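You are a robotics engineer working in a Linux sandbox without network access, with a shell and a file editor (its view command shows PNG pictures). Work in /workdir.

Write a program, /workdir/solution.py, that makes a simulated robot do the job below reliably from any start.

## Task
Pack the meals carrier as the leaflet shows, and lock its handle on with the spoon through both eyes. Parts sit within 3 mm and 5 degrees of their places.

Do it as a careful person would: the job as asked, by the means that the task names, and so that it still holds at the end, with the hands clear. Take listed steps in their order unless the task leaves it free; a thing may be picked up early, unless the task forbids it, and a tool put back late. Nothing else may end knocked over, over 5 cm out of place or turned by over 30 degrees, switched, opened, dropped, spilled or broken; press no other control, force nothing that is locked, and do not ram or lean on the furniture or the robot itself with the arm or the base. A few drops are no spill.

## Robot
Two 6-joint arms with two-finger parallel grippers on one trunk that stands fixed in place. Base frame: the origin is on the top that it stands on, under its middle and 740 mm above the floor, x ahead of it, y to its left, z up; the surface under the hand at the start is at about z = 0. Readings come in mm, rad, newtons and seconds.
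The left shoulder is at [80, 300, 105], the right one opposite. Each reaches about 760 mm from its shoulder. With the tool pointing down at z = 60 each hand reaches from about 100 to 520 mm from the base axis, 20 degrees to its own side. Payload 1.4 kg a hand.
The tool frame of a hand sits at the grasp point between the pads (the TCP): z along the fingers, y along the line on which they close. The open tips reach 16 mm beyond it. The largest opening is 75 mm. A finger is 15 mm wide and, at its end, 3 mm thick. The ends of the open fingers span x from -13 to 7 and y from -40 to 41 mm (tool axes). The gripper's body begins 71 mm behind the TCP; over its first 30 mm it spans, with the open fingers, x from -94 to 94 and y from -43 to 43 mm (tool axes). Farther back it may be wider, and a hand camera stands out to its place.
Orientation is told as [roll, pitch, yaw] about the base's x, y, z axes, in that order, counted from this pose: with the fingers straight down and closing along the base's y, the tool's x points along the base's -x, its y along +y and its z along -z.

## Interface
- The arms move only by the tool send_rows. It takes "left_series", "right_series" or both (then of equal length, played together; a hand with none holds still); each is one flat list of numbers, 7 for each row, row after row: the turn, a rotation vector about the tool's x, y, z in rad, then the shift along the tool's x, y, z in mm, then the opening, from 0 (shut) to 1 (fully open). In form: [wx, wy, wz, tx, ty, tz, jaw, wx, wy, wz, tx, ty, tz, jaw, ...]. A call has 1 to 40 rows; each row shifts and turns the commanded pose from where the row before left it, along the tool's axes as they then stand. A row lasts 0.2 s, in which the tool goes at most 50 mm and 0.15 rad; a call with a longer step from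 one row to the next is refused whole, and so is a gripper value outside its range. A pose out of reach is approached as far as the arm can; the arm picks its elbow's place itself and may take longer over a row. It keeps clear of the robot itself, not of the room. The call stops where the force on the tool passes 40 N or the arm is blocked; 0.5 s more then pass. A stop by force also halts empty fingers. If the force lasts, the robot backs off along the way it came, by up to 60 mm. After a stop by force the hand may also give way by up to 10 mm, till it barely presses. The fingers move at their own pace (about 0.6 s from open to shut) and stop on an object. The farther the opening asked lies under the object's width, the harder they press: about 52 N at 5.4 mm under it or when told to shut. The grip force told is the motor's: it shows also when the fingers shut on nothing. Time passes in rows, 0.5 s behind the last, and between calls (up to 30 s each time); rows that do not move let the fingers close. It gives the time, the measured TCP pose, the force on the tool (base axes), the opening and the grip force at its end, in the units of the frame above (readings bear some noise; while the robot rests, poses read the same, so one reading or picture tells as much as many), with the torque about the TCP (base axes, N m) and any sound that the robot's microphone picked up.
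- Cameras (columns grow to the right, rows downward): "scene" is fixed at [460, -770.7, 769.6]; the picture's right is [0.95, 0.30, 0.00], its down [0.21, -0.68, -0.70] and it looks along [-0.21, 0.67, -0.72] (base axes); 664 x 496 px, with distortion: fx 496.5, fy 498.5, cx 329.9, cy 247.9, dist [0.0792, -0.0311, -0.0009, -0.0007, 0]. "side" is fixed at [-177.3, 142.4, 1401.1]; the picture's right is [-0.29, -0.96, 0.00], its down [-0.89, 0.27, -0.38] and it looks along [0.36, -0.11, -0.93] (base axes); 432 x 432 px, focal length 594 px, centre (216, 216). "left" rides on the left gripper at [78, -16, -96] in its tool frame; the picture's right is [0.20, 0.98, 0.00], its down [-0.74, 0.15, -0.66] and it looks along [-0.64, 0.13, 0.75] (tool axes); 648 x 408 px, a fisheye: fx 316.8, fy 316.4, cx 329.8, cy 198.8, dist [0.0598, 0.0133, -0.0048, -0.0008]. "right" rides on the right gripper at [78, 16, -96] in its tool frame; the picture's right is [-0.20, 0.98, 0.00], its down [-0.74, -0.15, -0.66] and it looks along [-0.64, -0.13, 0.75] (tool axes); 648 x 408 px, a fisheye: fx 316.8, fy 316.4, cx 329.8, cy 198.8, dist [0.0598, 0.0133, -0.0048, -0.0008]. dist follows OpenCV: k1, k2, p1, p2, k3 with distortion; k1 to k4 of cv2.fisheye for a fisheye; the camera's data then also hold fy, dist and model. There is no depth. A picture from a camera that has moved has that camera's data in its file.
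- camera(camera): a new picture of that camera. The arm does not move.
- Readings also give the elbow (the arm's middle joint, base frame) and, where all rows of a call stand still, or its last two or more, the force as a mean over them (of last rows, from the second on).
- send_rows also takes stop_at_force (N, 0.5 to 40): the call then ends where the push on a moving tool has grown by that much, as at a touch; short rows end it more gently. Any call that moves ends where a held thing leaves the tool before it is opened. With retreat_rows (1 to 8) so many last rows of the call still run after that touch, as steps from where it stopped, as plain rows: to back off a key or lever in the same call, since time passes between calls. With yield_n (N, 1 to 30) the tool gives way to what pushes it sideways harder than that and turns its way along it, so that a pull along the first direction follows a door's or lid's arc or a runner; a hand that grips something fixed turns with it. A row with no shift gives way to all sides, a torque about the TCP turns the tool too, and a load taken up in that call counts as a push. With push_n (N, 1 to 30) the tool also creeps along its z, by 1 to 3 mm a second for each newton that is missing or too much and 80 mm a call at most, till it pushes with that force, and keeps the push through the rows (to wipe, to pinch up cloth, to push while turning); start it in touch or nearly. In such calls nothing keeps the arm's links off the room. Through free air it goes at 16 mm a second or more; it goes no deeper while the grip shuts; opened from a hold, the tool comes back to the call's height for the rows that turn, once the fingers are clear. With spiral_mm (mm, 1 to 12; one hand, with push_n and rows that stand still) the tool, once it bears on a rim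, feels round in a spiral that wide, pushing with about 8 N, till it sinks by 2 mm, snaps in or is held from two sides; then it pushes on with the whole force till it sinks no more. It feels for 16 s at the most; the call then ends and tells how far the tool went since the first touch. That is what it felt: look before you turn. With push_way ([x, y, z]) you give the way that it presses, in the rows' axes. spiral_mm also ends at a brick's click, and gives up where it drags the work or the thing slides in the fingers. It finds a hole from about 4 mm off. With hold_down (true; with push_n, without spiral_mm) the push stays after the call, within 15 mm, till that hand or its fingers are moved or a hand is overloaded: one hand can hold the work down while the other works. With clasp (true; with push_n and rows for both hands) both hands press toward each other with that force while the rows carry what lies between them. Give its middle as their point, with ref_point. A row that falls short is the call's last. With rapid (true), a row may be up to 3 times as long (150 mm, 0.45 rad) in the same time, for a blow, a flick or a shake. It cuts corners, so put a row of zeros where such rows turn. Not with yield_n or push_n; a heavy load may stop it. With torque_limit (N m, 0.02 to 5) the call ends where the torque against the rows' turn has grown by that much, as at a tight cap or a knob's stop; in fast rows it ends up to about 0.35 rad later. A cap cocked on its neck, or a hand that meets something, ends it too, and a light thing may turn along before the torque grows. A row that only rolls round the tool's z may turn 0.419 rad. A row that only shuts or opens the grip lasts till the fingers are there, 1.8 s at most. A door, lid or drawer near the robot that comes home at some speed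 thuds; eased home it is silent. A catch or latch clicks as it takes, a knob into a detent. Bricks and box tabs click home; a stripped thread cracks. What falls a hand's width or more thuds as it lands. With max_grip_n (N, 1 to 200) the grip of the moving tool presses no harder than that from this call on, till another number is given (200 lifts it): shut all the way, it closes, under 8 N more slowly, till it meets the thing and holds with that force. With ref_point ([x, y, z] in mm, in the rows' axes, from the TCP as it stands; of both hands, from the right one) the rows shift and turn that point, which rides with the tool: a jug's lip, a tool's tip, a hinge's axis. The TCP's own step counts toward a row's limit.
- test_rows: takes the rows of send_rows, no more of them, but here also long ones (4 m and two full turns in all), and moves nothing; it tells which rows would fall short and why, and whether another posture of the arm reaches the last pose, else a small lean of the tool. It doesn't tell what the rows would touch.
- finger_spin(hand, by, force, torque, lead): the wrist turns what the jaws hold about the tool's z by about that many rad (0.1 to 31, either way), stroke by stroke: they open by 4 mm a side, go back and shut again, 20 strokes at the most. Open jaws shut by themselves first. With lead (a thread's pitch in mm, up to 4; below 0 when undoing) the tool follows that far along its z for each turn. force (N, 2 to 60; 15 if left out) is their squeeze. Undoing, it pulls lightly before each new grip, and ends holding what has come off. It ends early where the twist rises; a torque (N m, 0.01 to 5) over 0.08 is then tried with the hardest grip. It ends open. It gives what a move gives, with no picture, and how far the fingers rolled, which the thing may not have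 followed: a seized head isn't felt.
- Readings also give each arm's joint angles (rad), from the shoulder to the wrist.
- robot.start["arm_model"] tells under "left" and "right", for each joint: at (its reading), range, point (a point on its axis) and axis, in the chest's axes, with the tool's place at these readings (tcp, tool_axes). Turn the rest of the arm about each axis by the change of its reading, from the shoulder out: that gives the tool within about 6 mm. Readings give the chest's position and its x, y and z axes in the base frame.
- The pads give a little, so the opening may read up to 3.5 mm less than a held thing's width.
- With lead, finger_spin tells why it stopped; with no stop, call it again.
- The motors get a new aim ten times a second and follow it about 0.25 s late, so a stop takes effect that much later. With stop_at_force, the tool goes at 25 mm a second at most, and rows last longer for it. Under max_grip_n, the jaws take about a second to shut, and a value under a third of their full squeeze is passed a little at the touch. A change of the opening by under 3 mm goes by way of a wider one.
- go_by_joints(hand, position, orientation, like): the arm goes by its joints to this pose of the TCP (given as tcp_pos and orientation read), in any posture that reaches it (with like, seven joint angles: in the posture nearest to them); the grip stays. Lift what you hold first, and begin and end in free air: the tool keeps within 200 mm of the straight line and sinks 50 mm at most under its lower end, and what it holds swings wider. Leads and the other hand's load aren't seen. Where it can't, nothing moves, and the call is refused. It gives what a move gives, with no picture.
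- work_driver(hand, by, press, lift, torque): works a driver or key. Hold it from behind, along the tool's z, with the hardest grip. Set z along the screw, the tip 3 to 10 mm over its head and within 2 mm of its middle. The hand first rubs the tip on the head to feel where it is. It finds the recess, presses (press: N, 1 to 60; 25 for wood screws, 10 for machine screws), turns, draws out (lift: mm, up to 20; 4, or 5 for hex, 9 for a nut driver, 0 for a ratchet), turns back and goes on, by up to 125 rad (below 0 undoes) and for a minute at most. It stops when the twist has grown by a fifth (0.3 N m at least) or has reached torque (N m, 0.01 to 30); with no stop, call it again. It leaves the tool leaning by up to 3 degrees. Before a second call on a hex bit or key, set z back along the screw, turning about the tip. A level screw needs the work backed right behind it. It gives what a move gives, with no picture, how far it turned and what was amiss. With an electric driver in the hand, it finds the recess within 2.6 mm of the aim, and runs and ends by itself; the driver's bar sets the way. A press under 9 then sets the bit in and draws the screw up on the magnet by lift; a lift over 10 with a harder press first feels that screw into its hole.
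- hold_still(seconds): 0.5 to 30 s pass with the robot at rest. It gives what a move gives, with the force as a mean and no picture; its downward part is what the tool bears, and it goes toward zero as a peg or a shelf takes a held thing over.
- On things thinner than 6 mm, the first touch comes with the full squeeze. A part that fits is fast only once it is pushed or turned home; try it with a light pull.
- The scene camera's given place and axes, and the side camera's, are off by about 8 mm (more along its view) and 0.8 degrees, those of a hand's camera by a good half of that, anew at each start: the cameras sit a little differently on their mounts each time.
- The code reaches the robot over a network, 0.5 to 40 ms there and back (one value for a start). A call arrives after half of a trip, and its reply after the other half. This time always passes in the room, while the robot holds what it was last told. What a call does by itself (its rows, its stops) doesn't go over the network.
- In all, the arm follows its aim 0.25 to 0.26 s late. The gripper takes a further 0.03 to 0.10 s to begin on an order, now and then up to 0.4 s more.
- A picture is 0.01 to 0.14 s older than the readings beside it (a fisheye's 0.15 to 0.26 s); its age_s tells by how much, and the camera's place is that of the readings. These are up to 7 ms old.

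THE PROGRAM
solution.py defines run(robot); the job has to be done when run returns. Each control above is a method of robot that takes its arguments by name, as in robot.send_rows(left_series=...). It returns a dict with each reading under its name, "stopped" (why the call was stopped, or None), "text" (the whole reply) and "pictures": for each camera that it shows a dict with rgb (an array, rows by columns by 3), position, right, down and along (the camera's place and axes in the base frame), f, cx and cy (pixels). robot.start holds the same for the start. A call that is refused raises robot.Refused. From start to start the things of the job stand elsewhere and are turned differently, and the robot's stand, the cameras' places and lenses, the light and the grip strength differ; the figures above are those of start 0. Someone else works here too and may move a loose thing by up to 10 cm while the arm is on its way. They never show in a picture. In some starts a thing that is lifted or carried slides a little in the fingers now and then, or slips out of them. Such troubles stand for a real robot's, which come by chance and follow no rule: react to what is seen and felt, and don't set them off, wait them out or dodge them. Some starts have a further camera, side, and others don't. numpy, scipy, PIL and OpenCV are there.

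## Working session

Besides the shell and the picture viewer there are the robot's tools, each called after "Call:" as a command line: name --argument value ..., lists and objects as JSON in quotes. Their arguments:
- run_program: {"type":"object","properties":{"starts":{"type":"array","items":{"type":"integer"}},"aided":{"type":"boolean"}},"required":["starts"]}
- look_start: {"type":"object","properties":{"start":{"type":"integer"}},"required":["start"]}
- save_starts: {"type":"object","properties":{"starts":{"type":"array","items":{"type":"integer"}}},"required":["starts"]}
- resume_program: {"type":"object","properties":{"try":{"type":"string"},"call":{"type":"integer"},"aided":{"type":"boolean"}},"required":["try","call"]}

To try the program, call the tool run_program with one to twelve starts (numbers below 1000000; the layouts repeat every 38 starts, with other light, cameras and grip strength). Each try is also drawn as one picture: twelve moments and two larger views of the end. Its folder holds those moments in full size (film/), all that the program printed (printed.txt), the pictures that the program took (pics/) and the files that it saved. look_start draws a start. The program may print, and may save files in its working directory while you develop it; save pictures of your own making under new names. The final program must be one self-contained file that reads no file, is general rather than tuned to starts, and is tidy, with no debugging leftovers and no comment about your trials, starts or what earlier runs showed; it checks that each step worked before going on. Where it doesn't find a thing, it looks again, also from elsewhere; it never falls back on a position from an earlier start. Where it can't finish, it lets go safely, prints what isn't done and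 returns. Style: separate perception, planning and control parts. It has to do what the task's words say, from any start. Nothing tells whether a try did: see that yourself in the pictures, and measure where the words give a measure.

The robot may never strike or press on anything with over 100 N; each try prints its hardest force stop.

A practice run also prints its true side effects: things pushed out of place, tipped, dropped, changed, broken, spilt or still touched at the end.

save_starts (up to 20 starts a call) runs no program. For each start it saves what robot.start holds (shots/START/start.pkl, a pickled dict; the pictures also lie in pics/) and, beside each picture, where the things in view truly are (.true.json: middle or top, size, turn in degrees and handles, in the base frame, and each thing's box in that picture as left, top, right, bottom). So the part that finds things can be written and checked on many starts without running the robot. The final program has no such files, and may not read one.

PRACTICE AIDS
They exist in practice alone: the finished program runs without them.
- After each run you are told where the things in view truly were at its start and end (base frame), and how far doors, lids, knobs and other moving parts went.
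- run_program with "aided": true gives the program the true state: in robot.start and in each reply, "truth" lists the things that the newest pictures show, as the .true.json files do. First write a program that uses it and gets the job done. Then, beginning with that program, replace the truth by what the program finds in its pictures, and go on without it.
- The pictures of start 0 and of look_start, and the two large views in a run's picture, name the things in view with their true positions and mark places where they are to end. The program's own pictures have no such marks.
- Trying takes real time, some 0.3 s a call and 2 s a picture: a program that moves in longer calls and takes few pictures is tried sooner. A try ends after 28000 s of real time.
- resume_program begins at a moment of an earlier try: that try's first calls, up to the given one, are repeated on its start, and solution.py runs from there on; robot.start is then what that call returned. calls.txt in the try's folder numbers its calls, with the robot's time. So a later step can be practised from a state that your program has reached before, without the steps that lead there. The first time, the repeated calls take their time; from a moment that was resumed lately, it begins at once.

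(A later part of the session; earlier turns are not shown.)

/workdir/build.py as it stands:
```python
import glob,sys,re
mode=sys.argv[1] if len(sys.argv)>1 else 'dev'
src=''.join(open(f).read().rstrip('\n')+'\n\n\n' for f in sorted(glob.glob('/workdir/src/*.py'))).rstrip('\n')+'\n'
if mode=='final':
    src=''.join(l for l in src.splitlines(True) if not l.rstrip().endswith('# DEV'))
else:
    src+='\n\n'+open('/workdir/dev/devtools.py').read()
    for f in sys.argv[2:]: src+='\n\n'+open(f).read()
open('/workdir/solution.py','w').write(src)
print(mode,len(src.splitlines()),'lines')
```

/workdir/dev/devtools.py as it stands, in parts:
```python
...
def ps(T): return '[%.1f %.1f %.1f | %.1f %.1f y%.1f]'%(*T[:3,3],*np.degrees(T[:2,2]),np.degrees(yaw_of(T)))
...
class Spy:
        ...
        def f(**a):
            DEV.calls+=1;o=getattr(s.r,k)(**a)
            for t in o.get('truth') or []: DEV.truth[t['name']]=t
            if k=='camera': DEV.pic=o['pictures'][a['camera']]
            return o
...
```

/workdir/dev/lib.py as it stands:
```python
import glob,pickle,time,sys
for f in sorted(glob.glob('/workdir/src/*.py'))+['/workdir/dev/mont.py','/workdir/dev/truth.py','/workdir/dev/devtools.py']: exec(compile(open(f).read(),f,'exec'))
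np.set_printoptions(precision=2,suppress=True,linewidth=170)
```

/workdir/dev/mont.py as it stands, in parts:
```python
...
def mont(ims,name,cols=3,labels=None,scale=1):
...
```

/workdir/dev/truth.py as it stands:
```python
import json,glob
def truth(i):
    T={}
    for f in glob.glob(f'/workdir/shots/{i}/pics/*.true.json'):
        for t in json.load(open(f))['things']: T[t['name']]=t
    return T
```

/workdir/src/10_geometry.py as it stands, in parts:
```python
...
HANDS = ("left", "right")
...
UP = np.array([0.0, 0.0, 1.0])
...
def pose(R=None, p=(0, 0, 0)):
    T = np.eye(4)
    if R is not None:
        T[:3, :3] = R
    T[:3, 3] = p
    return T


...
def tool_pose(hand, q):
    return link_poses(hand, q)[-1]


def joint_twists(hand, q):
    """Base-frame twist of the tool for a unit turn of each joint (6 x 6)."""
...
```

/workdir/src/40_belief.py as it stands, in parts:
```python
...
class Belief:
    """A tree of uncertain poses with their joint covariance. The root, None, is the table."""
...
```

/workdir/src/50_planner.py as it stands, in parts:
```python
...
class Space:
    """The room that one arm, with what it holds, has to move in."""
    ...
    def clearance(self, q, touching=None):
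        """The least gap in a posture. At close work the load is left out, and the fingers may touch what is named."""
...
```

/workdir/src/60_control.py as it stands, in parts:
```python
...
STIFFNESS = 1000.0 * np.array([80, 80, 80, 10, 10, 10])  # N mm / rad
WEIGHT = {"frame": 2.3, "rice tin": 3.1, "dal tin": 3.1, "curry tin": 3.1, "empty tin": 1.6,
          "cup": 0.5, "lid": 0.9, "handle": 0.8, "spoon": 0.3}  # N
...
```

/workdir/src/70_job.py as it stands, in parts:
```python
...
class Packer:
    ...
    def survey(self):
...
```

View /workdir/dev/a.png

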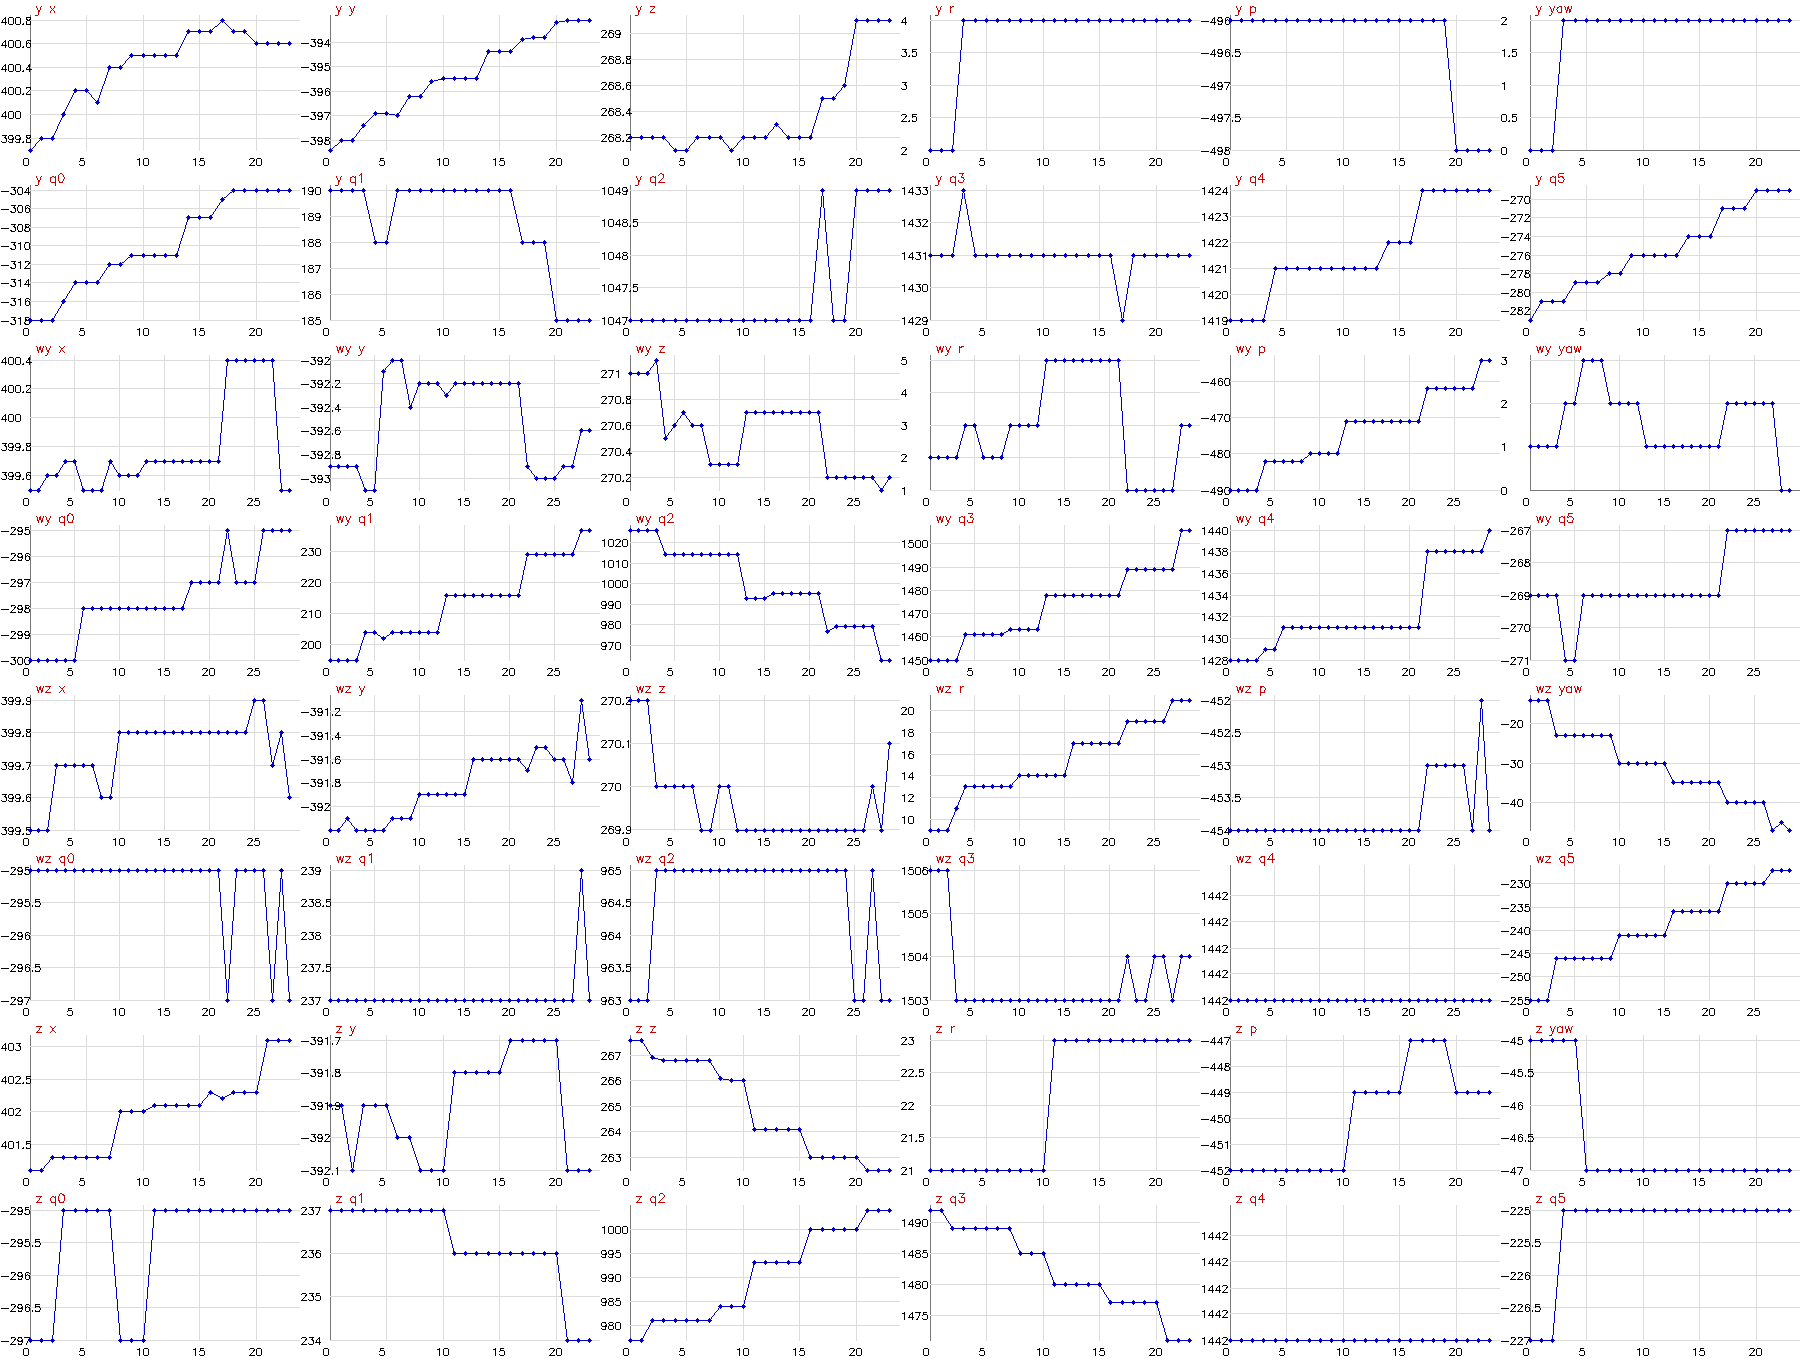

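```bash
cd /workdir/dev && export OMP_NUM_THREADS=1 OPENBLAS_NUM_THREADS=1
cat > t.py <<'E'
from lib import *
for k in range(25,33):
    s=pickle.load(open('/workdir/runs/009_start37/s%03d.pkl'%k,'rb'));f=s['truth']['carrier frame'];print(k,s['t'],f['centre'],f['yaw'],s['hand'])
s=pickle.load(open('/workdir/runs/009_start37/s027.pkl','rb'));b=Belief(s['readings']);b.__dict__.update(s['belief'])
for h in HANDS: print(h,b.joints[h],Space(b,h).clearance(b.joints[h]),ps(b.pose(h)))
L=pickle.load(open('/workdir/runs/009_start37/log.pkl','rb'))
for l in L:
    if 172<l[0]<215: print(l[0],l[1],l[3],((l[2]-l[3])*1e3).round(),l[4],l[5])
mont([cv2.imread('/workdir/runs/009_start37/v%03d.jpg'%k)[...,::-1] for k in (22,23,26,27,31,32)],'a.png',3,scale=.5)
E
python t.py
```

```text
25 172.4 [303.0, 99.0, 110.0] 65.0 left
26 178.5 [303.0, 99.0, 110.0] 65.0 right
27 178.5 [303.0, 99.0, 110.0] 65.0 left
28 186.9 [303.0, 96.0, 110.0] 69.0 right
29 192.4 [303.0, 96.0, 110.0] 69.0 right
30 199.7 [303.0, 96.0, 110.0] 69.0 right
31 210.0 [303.0, 96.0, 110.0] 69.0 right
32 210.0 [303.0, 96.0, 110.0] 69.0 left
left [0.15 0.49 1.51 1.08 0.9  1.4 ] 31.389974883342454 [428.3 108.3 116.9 | 1.5 -36.6 y-115.1]
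right [1.18 0.29 1.94 0.11 1.86 0.33] 0.45902856505608014 [262.1 126.1 60.2 | 31.2 30.5 y-133.7]
172.4 right [1.19 0.33 1.98 0.   1.87 0.33] [ -1.  -7.  -1. -33.  13.  -6.] [-0.3, -0.7, -1.6] 4.2
175.5 right [ 1.19  0.33  1.98 -0.01  1.87  0.33] [-2. 10.  7. 17. -3.  6.] [0.3, 1.3, 3.2] 4.2
176.8 right [1.19 0.33 1.98 0.   1.87 0.33] [-1. 11.  5.  7. -4.  6.] [-0.1, 0.3, 1.3] 13.2
178.5 right [1.18 0.29 1.94 0.11 1.86 0.33] [  1.  -3. -10.   9.  -0.   1.] [-0.9, 0.8, -0.4] 13.2
184.2 left [-0.   -0.3   1.31  1.29  1.56 -0.  ] [ 3. -2. -9.  8. 11.  2.] [0.4, 0.6, -1.0] 33.8
186.9 right [ 1.08 -0.3   2.08  1.03  1.51 -0.04] [-6. -5.  0.  8. -4. -3.] [-0.1, 1.0, 0.7] 74.6
188.8 right [ 1.08 -0.3   2.09  1.04  1.51 -0.04] [-6.  1. -3.  3. -5. -4.] [-0.7, -0.3, 0.6] 29.8
190.7 right [ 1.08 -0.29  2.24  0.87  1.51 -0.04] [-5.  2. -3.  4. -4. -2.] [0.5, 0.6, 0.2] 29.8
192.4 right [ 1.08 -0.26  2.35  0.73  1.52 -0.04] [-4.  4.  3. -6. -5. -3.] [0.8, 0.3, 0.8] 29.8
193.7 right [ 1.08 -0.25  2.36  0.72  1.52 -0.04] [-3.  6.  1. -3. -6. -3.] [-0.7, -0.6, -0.4] 29.8
194.7 right [ 1.08 -0.24  2.36  0.72  1.51 -0.04] [-2.  1.  4. -5. -2. -3.] [-0.3, 0.4, -0.6] 29.8
196.0 right [ 1.08 -0.24  2.36  0.72  1.51 -0.04] [-3.  1.  3. -4. -2. -4.] [-0.3, 0.4, 0.4] 9.4
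197.3 right [ 1.08 -0.24  2.36  0.72  1.51 -0.04] [-4.  1.  3. -4. -4. -4.] [0.0, -0.7, 0.3] 3.1
199.7 right [ 1.08 -0.29  2.09  1.03  1.51 -0.05] [  1.  -6. -21.   0.  13.  -2.] [-0.8, 0.6, -2.2] 3.1
202.5 right [ 1.31  0.56  1.1   1.16  1.48 -0.09] [ -2.   1. -26.  -2.  13.   1.] [-1.0, -0.7, -2.6] 3.1
210.0 left [-0.07  0.13  2.01  0.82  0.82  1.79] [-1.  6.  5. -0. -7.  1.] [-0.6, 0.0, 0.2] 33.8
212.2 right [ 1.3   0.51  1.17  1.14  1.46 -0.15] [ -1. -18.  -9. -12.  10.  -4.] [-0.2, 0.6, -1.5] 3.0
```

View /workdir/dev/a.png

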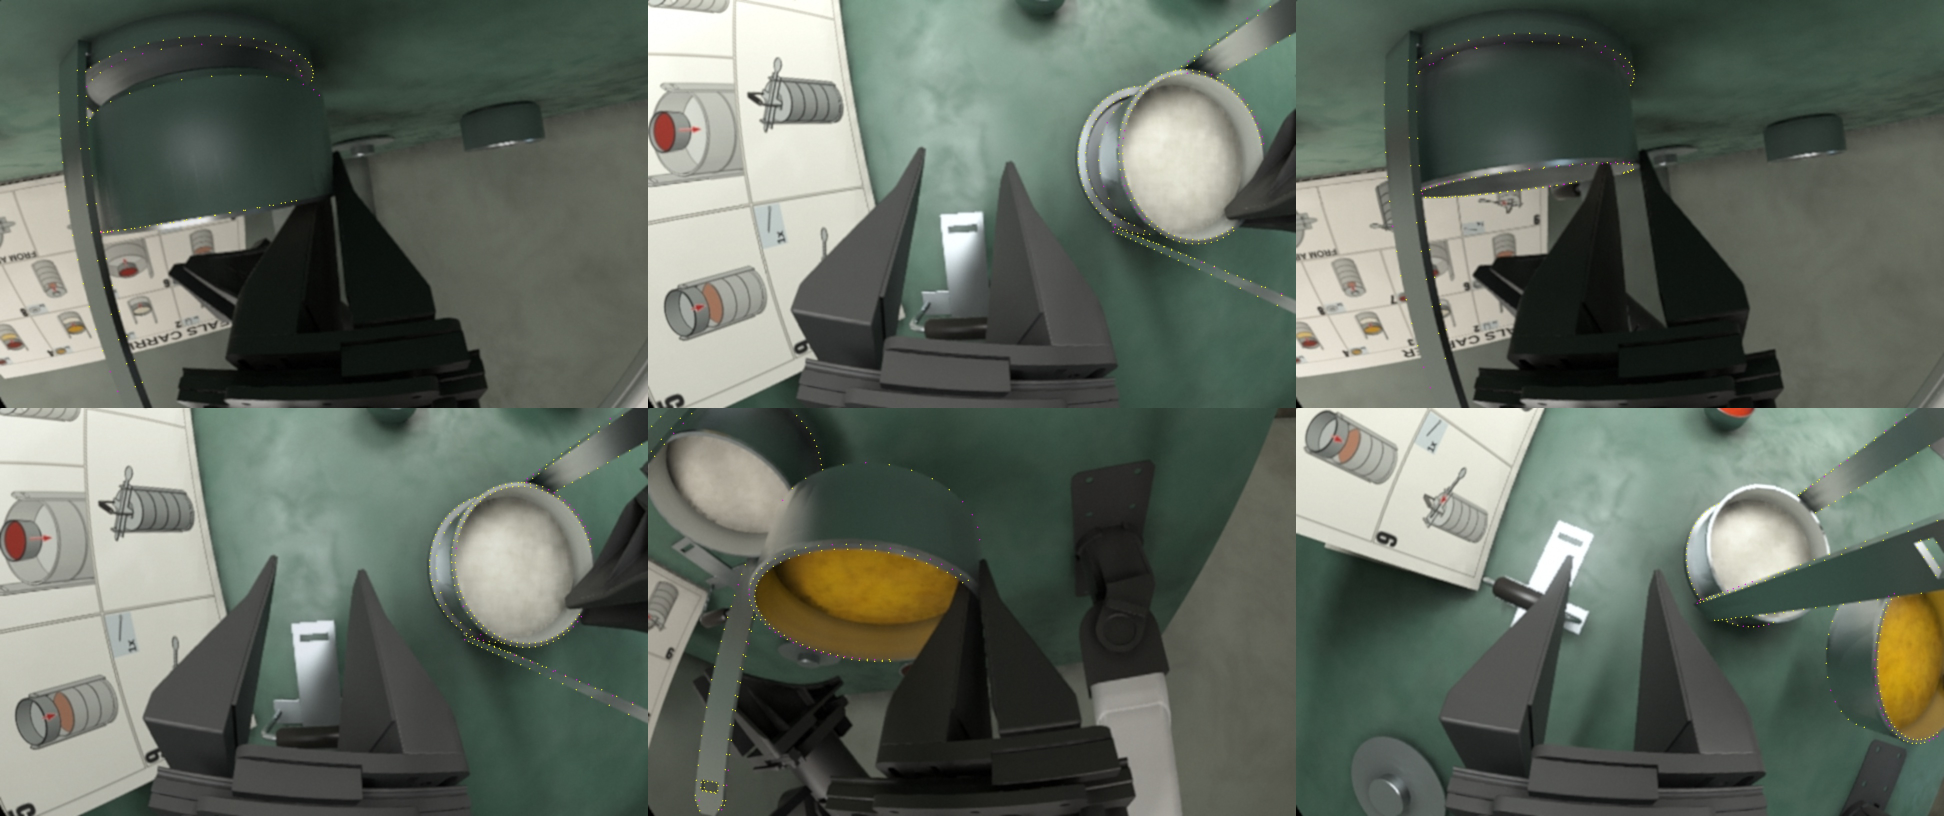

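```bash
cd /workdir/dev && export OMP_NUM_THREADS=1 OPENBLAS_NUM_THREADS=1 && cat > t.py <<'E'
from lib import *
L=pickle.load(open('/workdir/runs/009_start37/log.pkl','rb'))
for n in WEIGHT:
    W=[]
    for t,h,a,q,f,g,held in L:
        if held==n:
            c=tool_pose(h,q)[:3,3];s=np.r_[-UP,np.cross(c,-UP)]@joint_twists(h,q)/STIFFNESS;W.append(((q-a)@s/(s@s),-f[2]))
    print(n,np.median(W,0),np.std(W,0),len(W))
E
python t.py
cat > exp.py <<'E'
def map_table(b,views): pass
def _run(robot):
    p=Packer(robot);p.belief.widen_lane=lambda:0
    p.belief.__dict__.pop('widen_lane');Belief.widen_lane=lambda s:0
    p.survey()
E
cd .. && python build.py dev dev/exp.py
```

```text
frame [2.91 1.9 ] [0.95 1.52] 6
rice tin [1.95 1.9 ] [0.88 1.38] 14
dal tin [2.52 2.15] [1.12 0.99] 14
curry tin [2.79 2.1 ] [1.04 1.3 ] 15
empty tin [0.66 0.1 ] [0.74 1.05] 15
cup [0.67 0.4 ] [0.4  0.88] 13
lid [1.2 0.4] [0.58 1.1 ] 13
handle [0.95 0.35] [0.32 0.78] 18
spoon [0.53 0.4 ] [0.55 0.8 ] 39
dev 1626 lines
```

Call:
run_program --starts '[39,42,43,45,47,53,54,59,60,69,71,72]' --aided true

```text
start 39: the program ran to its end; ended at 61 s after 32 calls; force stops 0; side effects: none; picture: runs/014_start39/film.png
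truly, at the start (base frame, mm): carrier frame middle [180.0, 26.0, 110.0], turned 91.0 degrees; boiled rice tin middle [215.0, 178.0, 24.0], turned 148.0 degrees; dal tin middle [283.0, -133.0, 24.0], turned 118.0 degrees; chicken curry tin middle [337.0, 398.0, 24.0], turned 114.0 degrees; empty tin middle [293.0, -356.0, 24.0], turned 169.0 degrees; pickle cup middle [352.0, 61.0, 14.0], turned 14.0 degrees; carrier lid middle [532.0, 424.0, 12.0], turned -85.0 degrees; carrier handle middle [396.0, 232.0, 30.0], turned -94.0 degrees; locking spoon middle [453.0, -152.0, 24.0], turned -99.0 degrees; spoon rest middle [454.0, -150.0, 12.0], turned -99.0 degrees; leaflet middle [631.0, 61.0, 133.0], turned -87.0 degrees; dough roll middle [170.0, -640.0, 37.0], turned -90.0 degrees; steel saucer middle [170.0, -640.0, 6.0], turned -90.0 degrees
truly, at the end (base frame, mm): carrier frame middle [180.0, 26.0, 110.0], turned 91.0 degrees; boiled rice tin middle [215.0, 178.0, 24.0], turned 148.0 degrees; dal tin middle [283.0, -133.0, 24.0], turned 118.0 degrees; chicken curry tin middle [337.0, 398.0, 24.0], turned 114.0 degrees; empty tin middle [293.0, -356.0, 24.0], turned 169.0 degrees; pickle cup middle [352.0, 61.0, 14.0], turned 14.0 degrees; carrier lid middle [532.0, 424.0, 12.0], turned -85.0 degrees; carrier handle middle [396.0, 232.0, 30.0], turned -94.0 degrees; locking spoon middle [453.0, -152.0, 24.0], turned -99.0 degrees; spoon rest middle [454.0, -150.0, 12.0], turned -99.0 degrees
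END t=61 real 69 cpu 1 pics 12 calls 32

start 42: the program ran to its end; ended at 60 s after 32 calls; force stops 0; side effects: none; picture: runs/014_start42/film.png
truly, at the start (base frame, mm): carrier frame middle [209.0, 116.0, 110.0], turned 106.0 degrees; boiled rice tin middle [345.0, 310.0, 24.0], turned 58.0 degrees; dal tin middle [180.0, -63.0, 24.0], turned -83.0 degrees; chicken curry tin middle [258.0, 516.0, 24.0], turned 35.0 degrees; empty tin middle [250.0, -232.0, 24.0], turned -94.0 degrees; pickle cup middle [381.0, -313.0, 14.0], turned -89.0 degrees; carrier lid middle [560.0, 346.0, 12.0], turned 125.0 degrees; carrier handle middle [425.0, 115.0, 30.0], turned 135.0 degrees; locking spoon middle [436.0, -107.0, 24.0], turned -127.0 degrees; spoon rest middle [437.0, -105.0, 12.0], turned -127.0 degrees; leaflet middle [642.0, 5.0, 133.0], turned -88.0 degrees
truly, at the end (base frame, mm): carrier frame middle [209.0, 116.0, 110.0], turned 106.0 degrees; boiled rice tin middle [345.0, 310.0, 24.0], turned 58.0 degrees; dal tin middle [180.0, -63.0, 24.0], turned -83.0 degrees; chicken curry tin middle [258.0, 516.0, 24.0], turned 35.0 degrees; empty tin middle [250.0, -232.0, 24.0], turned -94.0 degrees; pickle cup middle [381.0, -313.0, 14.0], turned -89.0 degrees; carrier lid middle [560.0, 346.0, 12.0], turned 125.0 degrees; carrier handle middle [425.0, 115.0, 30.0], turned 135.0 degrees; locking spoon middle [436.0, -107.0, 24.0], turned -127.0 degrees; spoon rest middle [437.0, -105.0, 12.0], turned -127.0 degrees
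END t=60 real 68 cpu 1 pics 12 calls 32

start 43: the program ran to its end; ended at 61 s after 32 calls; force stops 0; side effects: none; picture: runs/014_start43/film.png
truly, at the start (base frame, mm): carrier frame middle [282.0, -6.0, 110.0], turned 107.0 degrees; boiled rice tin middle [294.0, 200.0, 24.0], turned 59.0 degrees; dal tin middle [133.0, -82.0, 24.0], turned 180.0 degrees; chicken curry tin middle [341.0, 361.0, 24.0], turned 152.0 degrees; empty tin middle [207.0, -445.0, 24.0], turned 157.0 degrees; pickle cup middle [328.0, -189.0, 14.0], turned 90.0 degrees; carrier lid middle [544.0, 354.0, 12.0], turned 41.0 degrees; carrier handle middle [431.0, 129.0, 30.0], turned -94.0 degrees; locking spoon middle [381.0, -324.0, 24.0], turned -122.0 degrees; spoon rest middle [382.0, -323.0, 12.0], turned -122.0 degrees; leaflet middle [635.0, -11.0, 133.0], turned -96.0 degrees
truly, at the end (base frame, mm): carrier frame middle [282.0, -6.0, 110.0], turned 107.0 degrees; boiled rice tin middle [294.0, 200.0, 24.0], turned 59.0 degrees; dal tin middle [133.0, -82.0, 24.0], turned 180.0 degrees; chicken curry tin middle [341.0, 361.0, 24.0], turned 152.0 degrees; empty tin middle [207.0, -445.0, 24.0], turned 157.0 degrees; pickle cup middle [328.0, -189.0, 14.0], turned 90.0 degrees; carrier lid middle [544.0, 354.0, 12.0], turned 41.0 degrees; carrier handle middle [431.0, 129.0, 30.0], turned -94.0 degrees; locking spoon middle [381.0, -324.0, 24.0], turned -122.0 degrees; spoon rest middle [382.0, -323.0, 12.0], turned -122.0 degrees
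END t=61 real 66 cpu 1 pics 12 calls 32

start 45: the program ran to its end; ended at 61 s after 32 calls; force stops 0; side effects: none; picture: runs/014_start45/film.png
truly, at the start (base frame, mm): carrier frame middle [172.0, -141.0, 110.0], turned 85.0 degrees; boiled rice tin middle [161.0, 18.0, 24.0], turned -161.0 degrees; dal tin middle [307.0, -302.0, 24.0], turned 16.0 degrees; chicken curry tin middle [176.0, 197.0, 24.0], turned -22.0 degrees; empty tin middle [251.0, -529.0, 24.0], turned 93.0 degrees; pickle cup middle [505.0, -379.0, 14.0], turned 63.0 degrees; carrier lid middle [366.0, 224.0, 12.0], turned 111.0 degrees; carrier handle middle [428.0, -43.0, 30.0], turned 153.0 degrees; locking spoon middle [423.0, -408.0, 24.0], turned -101.0 degrees; spoon rest middle [423.0, -406.0, 12.0], turned -101.0 degrees; leaflet middle [652.0, -89.0, 133.0], turned -92.0 degrees
truly, at the end (base frame, mm): carrier frame middle [172.0, -141.0, 110.0], turned 85.0 degrees; boiled rice tin middle [161.0, 18.0, 24.0], turned -161.0 degrees; dal tin middle [307.0, -302.0, 24.0], turned 16.0 degrees; chicken curry tin middle [176.0, 197.0, 24.0], turned -22.0 degrees; empty tin middle [251.0, -529.0, 24.0], turned 93.0 degrees; pickle cup middle [505.0, -379.0, 14.0], turned 63.0 degrees; carrier lid middle [366.0, 224.0, 12.0], turned 111.0 degrees; carrier handle middle [428.0, -43.0, 30.0], turned 153.0 degrees; locking spoon middle [423.0, -408.0, 24.0], turned -101.0 degrees; spoon rest middle [423.0, -406.0, 12.0], turned -101.0 degrees
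END t=61 real 66 cpu 1 pics 12 calls 32

start 47: the program ran to its end; ended at 60 s after 32 calls; force stops 0; side effects: none; picture: runs/014_start47/film.png
truly, at the start (base frame, mm): carrier frame middle [284.0, 179.0, 110.0], turned -2.0 degrees; boiled rice tin middle [203.0, 340.0, 24.0], turned -107.0 degrees; dal tin middle [205.0, 20.0, 24.0], turned -166.0 degrees; chicken curry tin middle [242.0, 501.0, 24.0], turned -169.0 degrees; empty tin middle [173.0, -139.0, 24.0], turned 115.0 degrees; pickle cup middle [395.0, 34.0, 14.0], turned 179.0 degrees; carrier lid middle [433.0, 579.0, 12.0], turned 61.0 degrees; carrier handle middle [379.0, 364.0, 30.0], turned -79.0 degrees; locking spoon middle [418.0, -119.0, 24.0], turned -112.0 degrees; spoon rest middle [419.0, -117.0, 12.0], turned -112.0 degrees; leaflet middle [611.0, 150.0, 133.0], turned -94.0 degrees; dough roll middle [170.0, -540.0, 37.0], turned -90.0 degrees; steel saucer middle [170.0, -540.0, 6.0], turned -90.0 degrees
truly, at the end (base frame, mm): carrier frame middle [284.0, 179.0, 110.0], turned -2.0 degrees; boiled rice tin middle [203.0, 340.0, 24.0], turned -107.0 degrees; dal tin middle [205.0, 20.0, 24.0], turned -166.0 degrees; chicken curry tin middle [242.0, 501.0, 24.0], turned -169.0 degrees; empty tin middle [173.0, -139.0, 24.0], turned 115.0 degrees; pickle cup middle [395.0, 34.0, 14.0], turned 179.0 degrees; carrier lid middle [433.0, 579.0, 12.0], turned 61.0 degrees; carrier handle middle [379.0, 364.0, 30.0], turned -79.0 degrees; locking spoon middle [418.0, -119.0, 24.0], turned -112.0 degrees; spoon rest middle [419.0, -117.0, 12.0], turned -112.0 degrees; dough roll middle [170.0, -540.0, 37.0], turned -90.0 degrees; leaflet middle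 [611.0, 150.0, 133.0], turned -94.0 degrees; steel saucer middle [170.0, -540.0, 6.0], turned -90.0 degrees
END t=60 real 74 cpu 1 pics 12 calls 32

start 53: the program ran to its end; ended at 61 s after 32 calls; force stops 0; side effects: none; picture: runs/014_start53/film.png
truly, at the start (base frame, mm): carrier frame middle [189.0, 194.0, 110.0], turned -179.0 degrees; boiled rice tin middle [258.0, 351.0, 24.0], turned 84.0 degrees; dal tin middle [304.0, 13.0, 24.0], turned -74.0 degrees; chicken curry tin middle [177.0, 601.0, 24.0], turned 13.0 degrees; empty tin middle [173.0, -140.0, 24.0], turned 164.0 degrees; pickle cup middle [415.0, 167.0, 14.0], turned 82.0 degrees; carrier lid middle [529.0, 478.0, 12.0], turned -151.0 degrees; carrier handle middle [386.0, 345.0, 30.0], turned -84.0 degrees; locking spoon middle [444.0, -65.0, 24.0], turned -84.0 degrees; spoon rest middle [443.0, -63.0, 12.0], turned -84.0 degrees; leaflet middle [649.0, 156.0, 133.0], turned -99.0 degrees; dough roll middle [170.0, -540.0, 37.0], turned -90.0 degrees; steel saucer middle [170.0, -540.0, 6.0], turned -90.0 degrees
truly, at the end (base frame, mm): carrier frame middle [189.0, 194.0, 110.0], turned -179.0 degrees; boiled rice tin middle [258.0, 351.0, 24.0], turned 84.0 degrees; dal tin middle [304.0, 13.0, 24.0], turned -74.0 degrees; chicken curry tin middle [177.0, 601.0, 24.0], turned 13.0 degrees; empty tin middle [173.0, -140.0, 24.0], turned 164.0 degrees; pickle cup middle [415.0, 167.0, 14.0], turned 82.0 degrees; carrier lid middle [529.0, 478.0, 12.0], turned -151.0 degrees; carrier handle middle [386.0, 345.0, 30.0], turned -84.0 degrees; locking spoon middle [444.0, -65.0, 24.0], turned -84.0 degrees; dough roll middle [170.0, -540.0, 37.0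], turned -90.0 degrees; spoon rest middle [443.0, -63.0, 12.0], turned -84.0 degrees; leaflet middle [649.0, 156.0, 133.0], turned -99.0 degrees
END t=60 real 70 cpu 1 pics 12 calls 32

start 54: the program ran to its end; ended at 61 s after 32 calls; force stops 0; side effects: none; picture: runs/014_start54/film.png
truly, at the start (base frame, mm): carrier frame middle [388.0, 271.0, 110.0], turned -89.0 degrees; boiled rice tin middle [234.0, 376.0, 24.0], turned 168.0 degrees; dal tin middle [166.0, 93.0, 24.0], turned 172.0 degrees; chicken curry tin middle [161.0, 528.0, 24.0], turned -37.0 degrees; empty tin middle [224.0, -172.0, 24.0], turned 94.0 degrees; pickle cup middle [304.0, 114.0, 14.0], turned -58.0 degrees; carrier lid middle [378.0, 638.0, 12.0], turned 81.0 degrees; carrier handle middle [412.0, 442.0, 30.0], turned -102.0 degrees; locking spoon middle [443.0, -13.0, 24.0], turned -83.0 degrees; dough roll middle [170.0, -440.0, 37.0], turned -90.0 degrees; steel saucer middle [170.0, -440.0, 6.0], turned -90.0 degrees; spoon rest middle [443.0, -11.0, 12.0], turned -83.0 degrees; leaflet middle [644.0, 228.0, 133.0], turned -88.0 degrees
truly, at the end (base frame, mm): carrier frame middle [388.0, 271.0, 110.0], turned -89.0 degrees; boiled rice tin middle [234.0, 376.0, 24.0], turned 168.0 degrees; dal tin middle [166.0, 93.0, 24.0], turned 172.0 degrees; chicken curry tin middle [161.0, 528.0, 24.0], turned -37.0 degrees; empty tin middle [224.0, -172.0, 24.0], turned 94.0 degrees; pickle cup middle [304.0, 114.0, 14.0], turned -58.0 degrees; carrier lid middle [378.0, 638.0, 12.0], turned 81.0 degrees; carrier handle middle [412.0, 442.0, 30.0], turned -102.0 degrees; locking spoon middle [443.0, -13.0, 24.0], turned -83.0 degrees;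 dough roll middle [170.0, -440.0, 37.0], turned -90.0 degrees; steel saucer middle [170.0, -440.0, 6.0], turned -90.0 degrees; leaflet middle [644.0, 228.0, 133.0], turned -88.0 degrees
END t=61 real 70 cpu 1 pics 12 calls 32

start 59: the program ran to its end; ended at 61 s after 32 calls; force stops 0; side effects: none; picture: runs/014_start59/film.png
truly, at the start (base frame, mm): carrier frame middle [195.0, 69.0, 110.0], turned 146.0 degrees; boiled rice tin middle [384.0, 227.0, 24.0], turned -103.0 degrees; dal tin middle [210.0, -96.0, 24.0], turned -67.0 degrees; chicken curry tin middle [224.0, 415.0, 24.0], turned -107.0 degrees; empty tin middle [297.0, -363.0, 24.0], turned -164.0 degrees; pickle cup middle [354.0, -23.0, 14.0], turned 113.0 degrees; carrier lid middle [589.0, 360.0, 12.0], turned -127.0 degrees; carrier handle middle [394.0, 94.0, 30.0], turned -178.0 degrees; locking spoon middle [455.0, -176.0, 24.0], turned -107.0 degrees; spoon rest middle [456.0, -174.0, 12.0], turned -107.0 degrees; leaflet middle [650.0, 7.0, 133.0], turned -95.0 degrees; dough roll middle [170.0, -640.0, 37.0], turned -90.0 degrees; steel saucer middle [170.0, -640.0, 6.0], turned -90.0 degrees
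truly, at the end (base frame, mm): carrier frame middle [195.0, 69.0, 110.0], turned 146.0 degrees; boiled rice tin middle [384.0, 227.0, 24.0], turned -103.0 degrees; dal tin middle [210.0, -96.0, 24.0], turned -67.0 degrees; chicken curry tin middle [224.0, 415.0, 24.0], turned -107.0 degrees; empty tin middle [297.0, -363.0, 24.0], turned -164.0 degrees; pickle cup middle [354.0, -23.0, 14.0], turned 113.0 degrees; carrier lid middle [589.0, 360.0, 12.0], turned -127.0 degrees; carrier handle middle [394.0, 94.0, 30.0], turned -178.0 degrees; locking spoon middle [455.0, -176.0, 24.0], turned -107.0 degrees; spoon rest middle [456.0, -174.0, 12.0], turned -107.0 degrees
END t=61 real 73 cpu 1 pics 12 calls 32

start 60: the program ran to its end; ended at 61 s after 32 calls; force stops 0; side effects: none; picture: runs/014_start60/film.png
truly, at the start (base frame, mm): carrier frame middle [281.0, 83.0, 110.0], turned -43.0 degrees; boiled rice tin middle [256.0, 244.0, 24.0], turned -75.0 degrees; dal tin middle [155.0, -108.0, 24.0], turned 69.0 degrees; chicken curry tin middle [240.0, 403.0, 24.0], turned -159.0 degrees; empty tin middle [211.0, -334.0, 24.0], turned 137.0 degrees; pickle cup middle [303.0, -202.0, 14.0], turned 40.0 degrees; carrier lid middle [460.0, 428.0, 12.0], turned 1.0 degrees; carrier handle middle [433.0, 264.0, 30.0], turned -69.0 degrees; locking spoon middle [441.0, -211.0, 24.0], turned -63.0 degrees; spoon rest middle [440.0, -209.0, 12.0], turned -63.0 degrees; leaflet middle [628.0, 6.0, 133.0], turned -92.0 degrees; dough roll middle [170.0, -640.0, 37.0], turned -90.0 degrees; steel saucer middle [170.0, -640.0, 6.0], turned -90.0 degrees
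truly, at the end (base frame, mm): carrier frame middle [333.0, 95.0, 110.0], turned -38.0 degrees; boiled rice tin middle [256.0, 244.0, 24.0], turned -75.0 degrees; dal tin middle [155.0, -108.0, 24.0], turned 69.0 degrees; chicken curry tin middle [240.0, 403.0, 24.0], turned -159.0 degrees; empty tin middle [211.0, -334.0, 24.0], turned 137.0 degrees; pickle cup middle [303.0, -202.0, 14.0], turned 40.0 degrees; carrier lid middle [460.0, 428.0, 12.0], turned 1.0 degrees; carrier handle middle [433.0, 264.0, 30.0], turned -69.0 degrees; locking spoon middle [441.0, -211.0, 24.0], turned -63.0 degrees; spoon rest middle [440.0, -209.0, 12.0], turned -63.0 degrees
END t=61 real 67 cpu 1 pics 12 calls 32

start 69: the program ran to its end; ended at 63 s after 32 calls; force stops 0; side effects: none; picture: runs/014_start69/film.png
truly, at the start (base frame, mm): carrier frame middle [183.0, 339.0, 111.0], turned 161.0 degrees; boiled rice tin middle [148.0, 479.0, 24.0], turned -106.0 degrees; dal tin middle [124.0, 132.0, 24.0], turned 146.0 degrees; chicken curry tin middle [310.0, 638.0, 24.0], turned 169.0 degrees; empty tin middle [171.0, -60.0, 24.0], turned 14.0 degrees; pickle cup middle [345.0, 255.0, 14.0], turned 38.0 degrees; carrier lid middle [517.0, 579.0, 12.0], turned -93.0 degrees; carrier handle middle [386.0, 386.0, 30.0], turned -120.0 degrees; locking spoon middle [455.0, 85.0, 24.0], turned -66.0 degrees; dough roll middle [170.0, -440.0, 37.0], turned -90.0 degrees; steel saucer middle [170.0, -440.0, 6.0], turned -90.0 degrees; spoon rest middle [454.0, 87.0, 12.0], turned -66.0 degrees
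truly, at the end (base frame, mm): carrier frame middle [183.0, 339.0, 111.0], turned 161.0 degrees; boiled rice tin middle [148.0, 479.0, 24.0], turned -106.0 degrees; dal tin middle [124.0, 132.0, 24.0], turned 146.0 degrees; chicken curry tin middle [310.0, 638.0, 24.0], turned 169.0 degrees; empty tin middle [171.0, -60.0, 24.0], turned 14.0 degrees; pickle cup middle [345.0, 255.0, 14.0], turned 38.0 degrees; carrier lid middle [517.0, 579.0, 12.0], turned -93.0 degrees; carrier handle middle [386.0, 386.0, 30.0], turned -120.0 degrees; locking spoon middle [455.0, 85.0, 24.0], turned -66.0 degrees; dough roll middle [170.0, -440.0, 37.0], turned -90.0 degrees; steel saucer middle [170.0, -440.0, 6.0], turned -90.0 degrees; leaflet middle [657.0, 281.0, 133.0], turned -95.0 degrees; spoon rest middle [454.0, 87.0, 12.0], turned -66.0 degrees
END t=63 real 75 cpu 1 pics 12 calls 32

start 71: the program ran to its end; ended at 60 s after 32 calls; force stops 0; side effects: none; picture: runs/014_start71/film.png
truly, at the start (base frame, mm): carrier frame middle [414.0, 198.0, 110.0], turned -93.0 degrees; boiled rice tin middle [282.0, 40.0, 24.0], turned 105.0 degrees; dal tin middle [181.0, -182.0, 24.0], turned 86.0 degrees; chicken curry tin middle [265.0, 291.0, 24.0], turned 102.0 degrees; empty tin middle [291.0, -387.0, 24.0], turned -89.0 degrees; pickle cup middle [319.0, -202.0, 14.0], turned -80.0 degrees; carrier lid middle [455.0, 378.0, 12.0], turned -44.0 degrees; carrier handle middle [440.0, -24.0, 30.0], turned -59.0 degrees; locking spoon middle [461.0, -282.0, 24.0], turned -94.0 degrees; spoon rest middle [462.0, -280.0, 12.0], turned -94.0 degrees; leaflet middle [647.0, -42.0, 133.0], turned -86.0 degrees
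truly, at the end (base frame, mm): carrier frame middle [414.0, 198.0, 110.0], turned -93.0 degrees; boiled rice tin middle [282.0, 40.0, 24.0], turned 105.0 degrees; dal tin middle [181.0, -182.0, 24.0], turned 86.0 degrees; chicken curry tin middle [265.0, 291.0, 24.0], turned 102.0 degrees; empty tin middle [291.0, -387.0, 24.0], turned -89.0 degrees; pickle cup middle [319.0, -202.0, 14.0], turned -80.0 degrees; carrier lid middle [455.0, 378.0, 12.0], turned -44.0 degrees; carrier handle middle [440.0, -24.0, 30.0], turned -59.0 degrees; locking spoon middle [461.0, -282.0, 24.0], turned -94.0 degrees; spoon rest middle [462.0, -280.0, 12.0], turned -94.0 degrees
END t=60 real 69 cpu 1 pics 12 calls 32

start 72: the program ran to its end; ended at 61 s after 32 calls; force stops 0; side effects: none; picture: runs/014_start72/film.png
truly, at the start (base frame, mm): carrier frame middle [185.0, 80.0, 110.0], turned -108.0 degrees; boiled rice tin middle [228.0, 246.0, 24.0], turned -99.0 degrees; dal tin middle [328.0, -79.0, 24.0], turned 88.0 degrees; chicken curry tin middle [290.0, 428.0, 24.0], turned 137.0 degrees; empty tin middle [151.0, -112.0, 24.0], turned 9.0 degrees; pickle cup middle [331.0, 40.0, 14.0], turned -150.0 degrees; carrier lid middle [585.0, 441.0, 12.0], turned 101.0 degrees; carrier handle middle [419.0, 218.0, 30.0], turned -74.0 degrees; locking spoon middle [380.0, -251.0, 24.0], turned -66.0 degrees; spoon rest middle [380.0, -249.0, 12.0], turned -66.0 degrees; leaflet middle [632.0, 127.0, 133.0], turned -97.0 degrees; dough roll middle [170.0, -640.0, 37.0], turned -90.0 degrees; steel saucer middle [170.0, -640.0, 6.0], turned -90.0 degrees
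truly, at the end (base frame, mm): carrier frame middle [185.0, 80.0, 110.0], turned -108.0 degrees; boiled rice tin middle [228.0, 246.0, 24.0], turned -99.0 degrees; dal tin middle [328.0, -79.0, 24.0], turned 88.0 degrees; chicken curry tin middle [290.0, 428.0, 24.0], turned 137.0 degrees; empty tin middle [151.0, -112.0, 24.0], turned 9.0 degrees; pickle cup middle [331.0, 40.0, 14.0], turned -150.0 degrees; carrier lid middle [585.0, 441.0, 12.0], turned 101.0 degrees; carrier handle middle [419.0, 218.0, 30.0], turned -74.0 degrees; locking spoon middle [380.0, -251.0, 24.0], turned -66.0 degrees; spoon rest middle [380.0, -249.0, 12.0], turned -66.0 degrees; leaflet middle [632.0, 127.0, 133.0], turned -97.0 degrees
END t=61 real 73 cpu 1 pics 12 calls 32
```

```bash
ls /workdir/runs
```

```text
003_start2
004_start5
005_start20
006_start20
007_start37
008_start37
009_start37
010_start17
010_start9
011_start37
012_start37
013_start37
014_start39
014_start42
014_start43
014_start45
014_start47
014_start53
014_start54
014_start59
014_start60
014_start69
014_start71
014_start72
```

```bash
cd /workdir/dev && export OMP_NUM_THREADS=1 OPENBLAS_NUM_THREADS=1; cat > t.py <<'E'
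from lib import *
I=[];lab=[]
for r,ks in (('014_start60',range(12)),):
    for k in ks:
        s=pickle.load(open('/workdir/runs/%s/s%03d.pkl'%(r,k),'rb'));I.append(s['pic']['rgb']);lab.append('%d %s %s'%(k,s['hand'],s['truth']['carrier frame']['centre']))
for r in sorted(glob.glob('/workdir/runs/014*')):
    s=pickle.load(open(r+'/s007.pkl','rb'));I.append(s['pic']['rgb']);lab.append(r[-2:])
mont(I,'a.png',4,lab,.72)
E
python t.py
```

```text
(no output)
```

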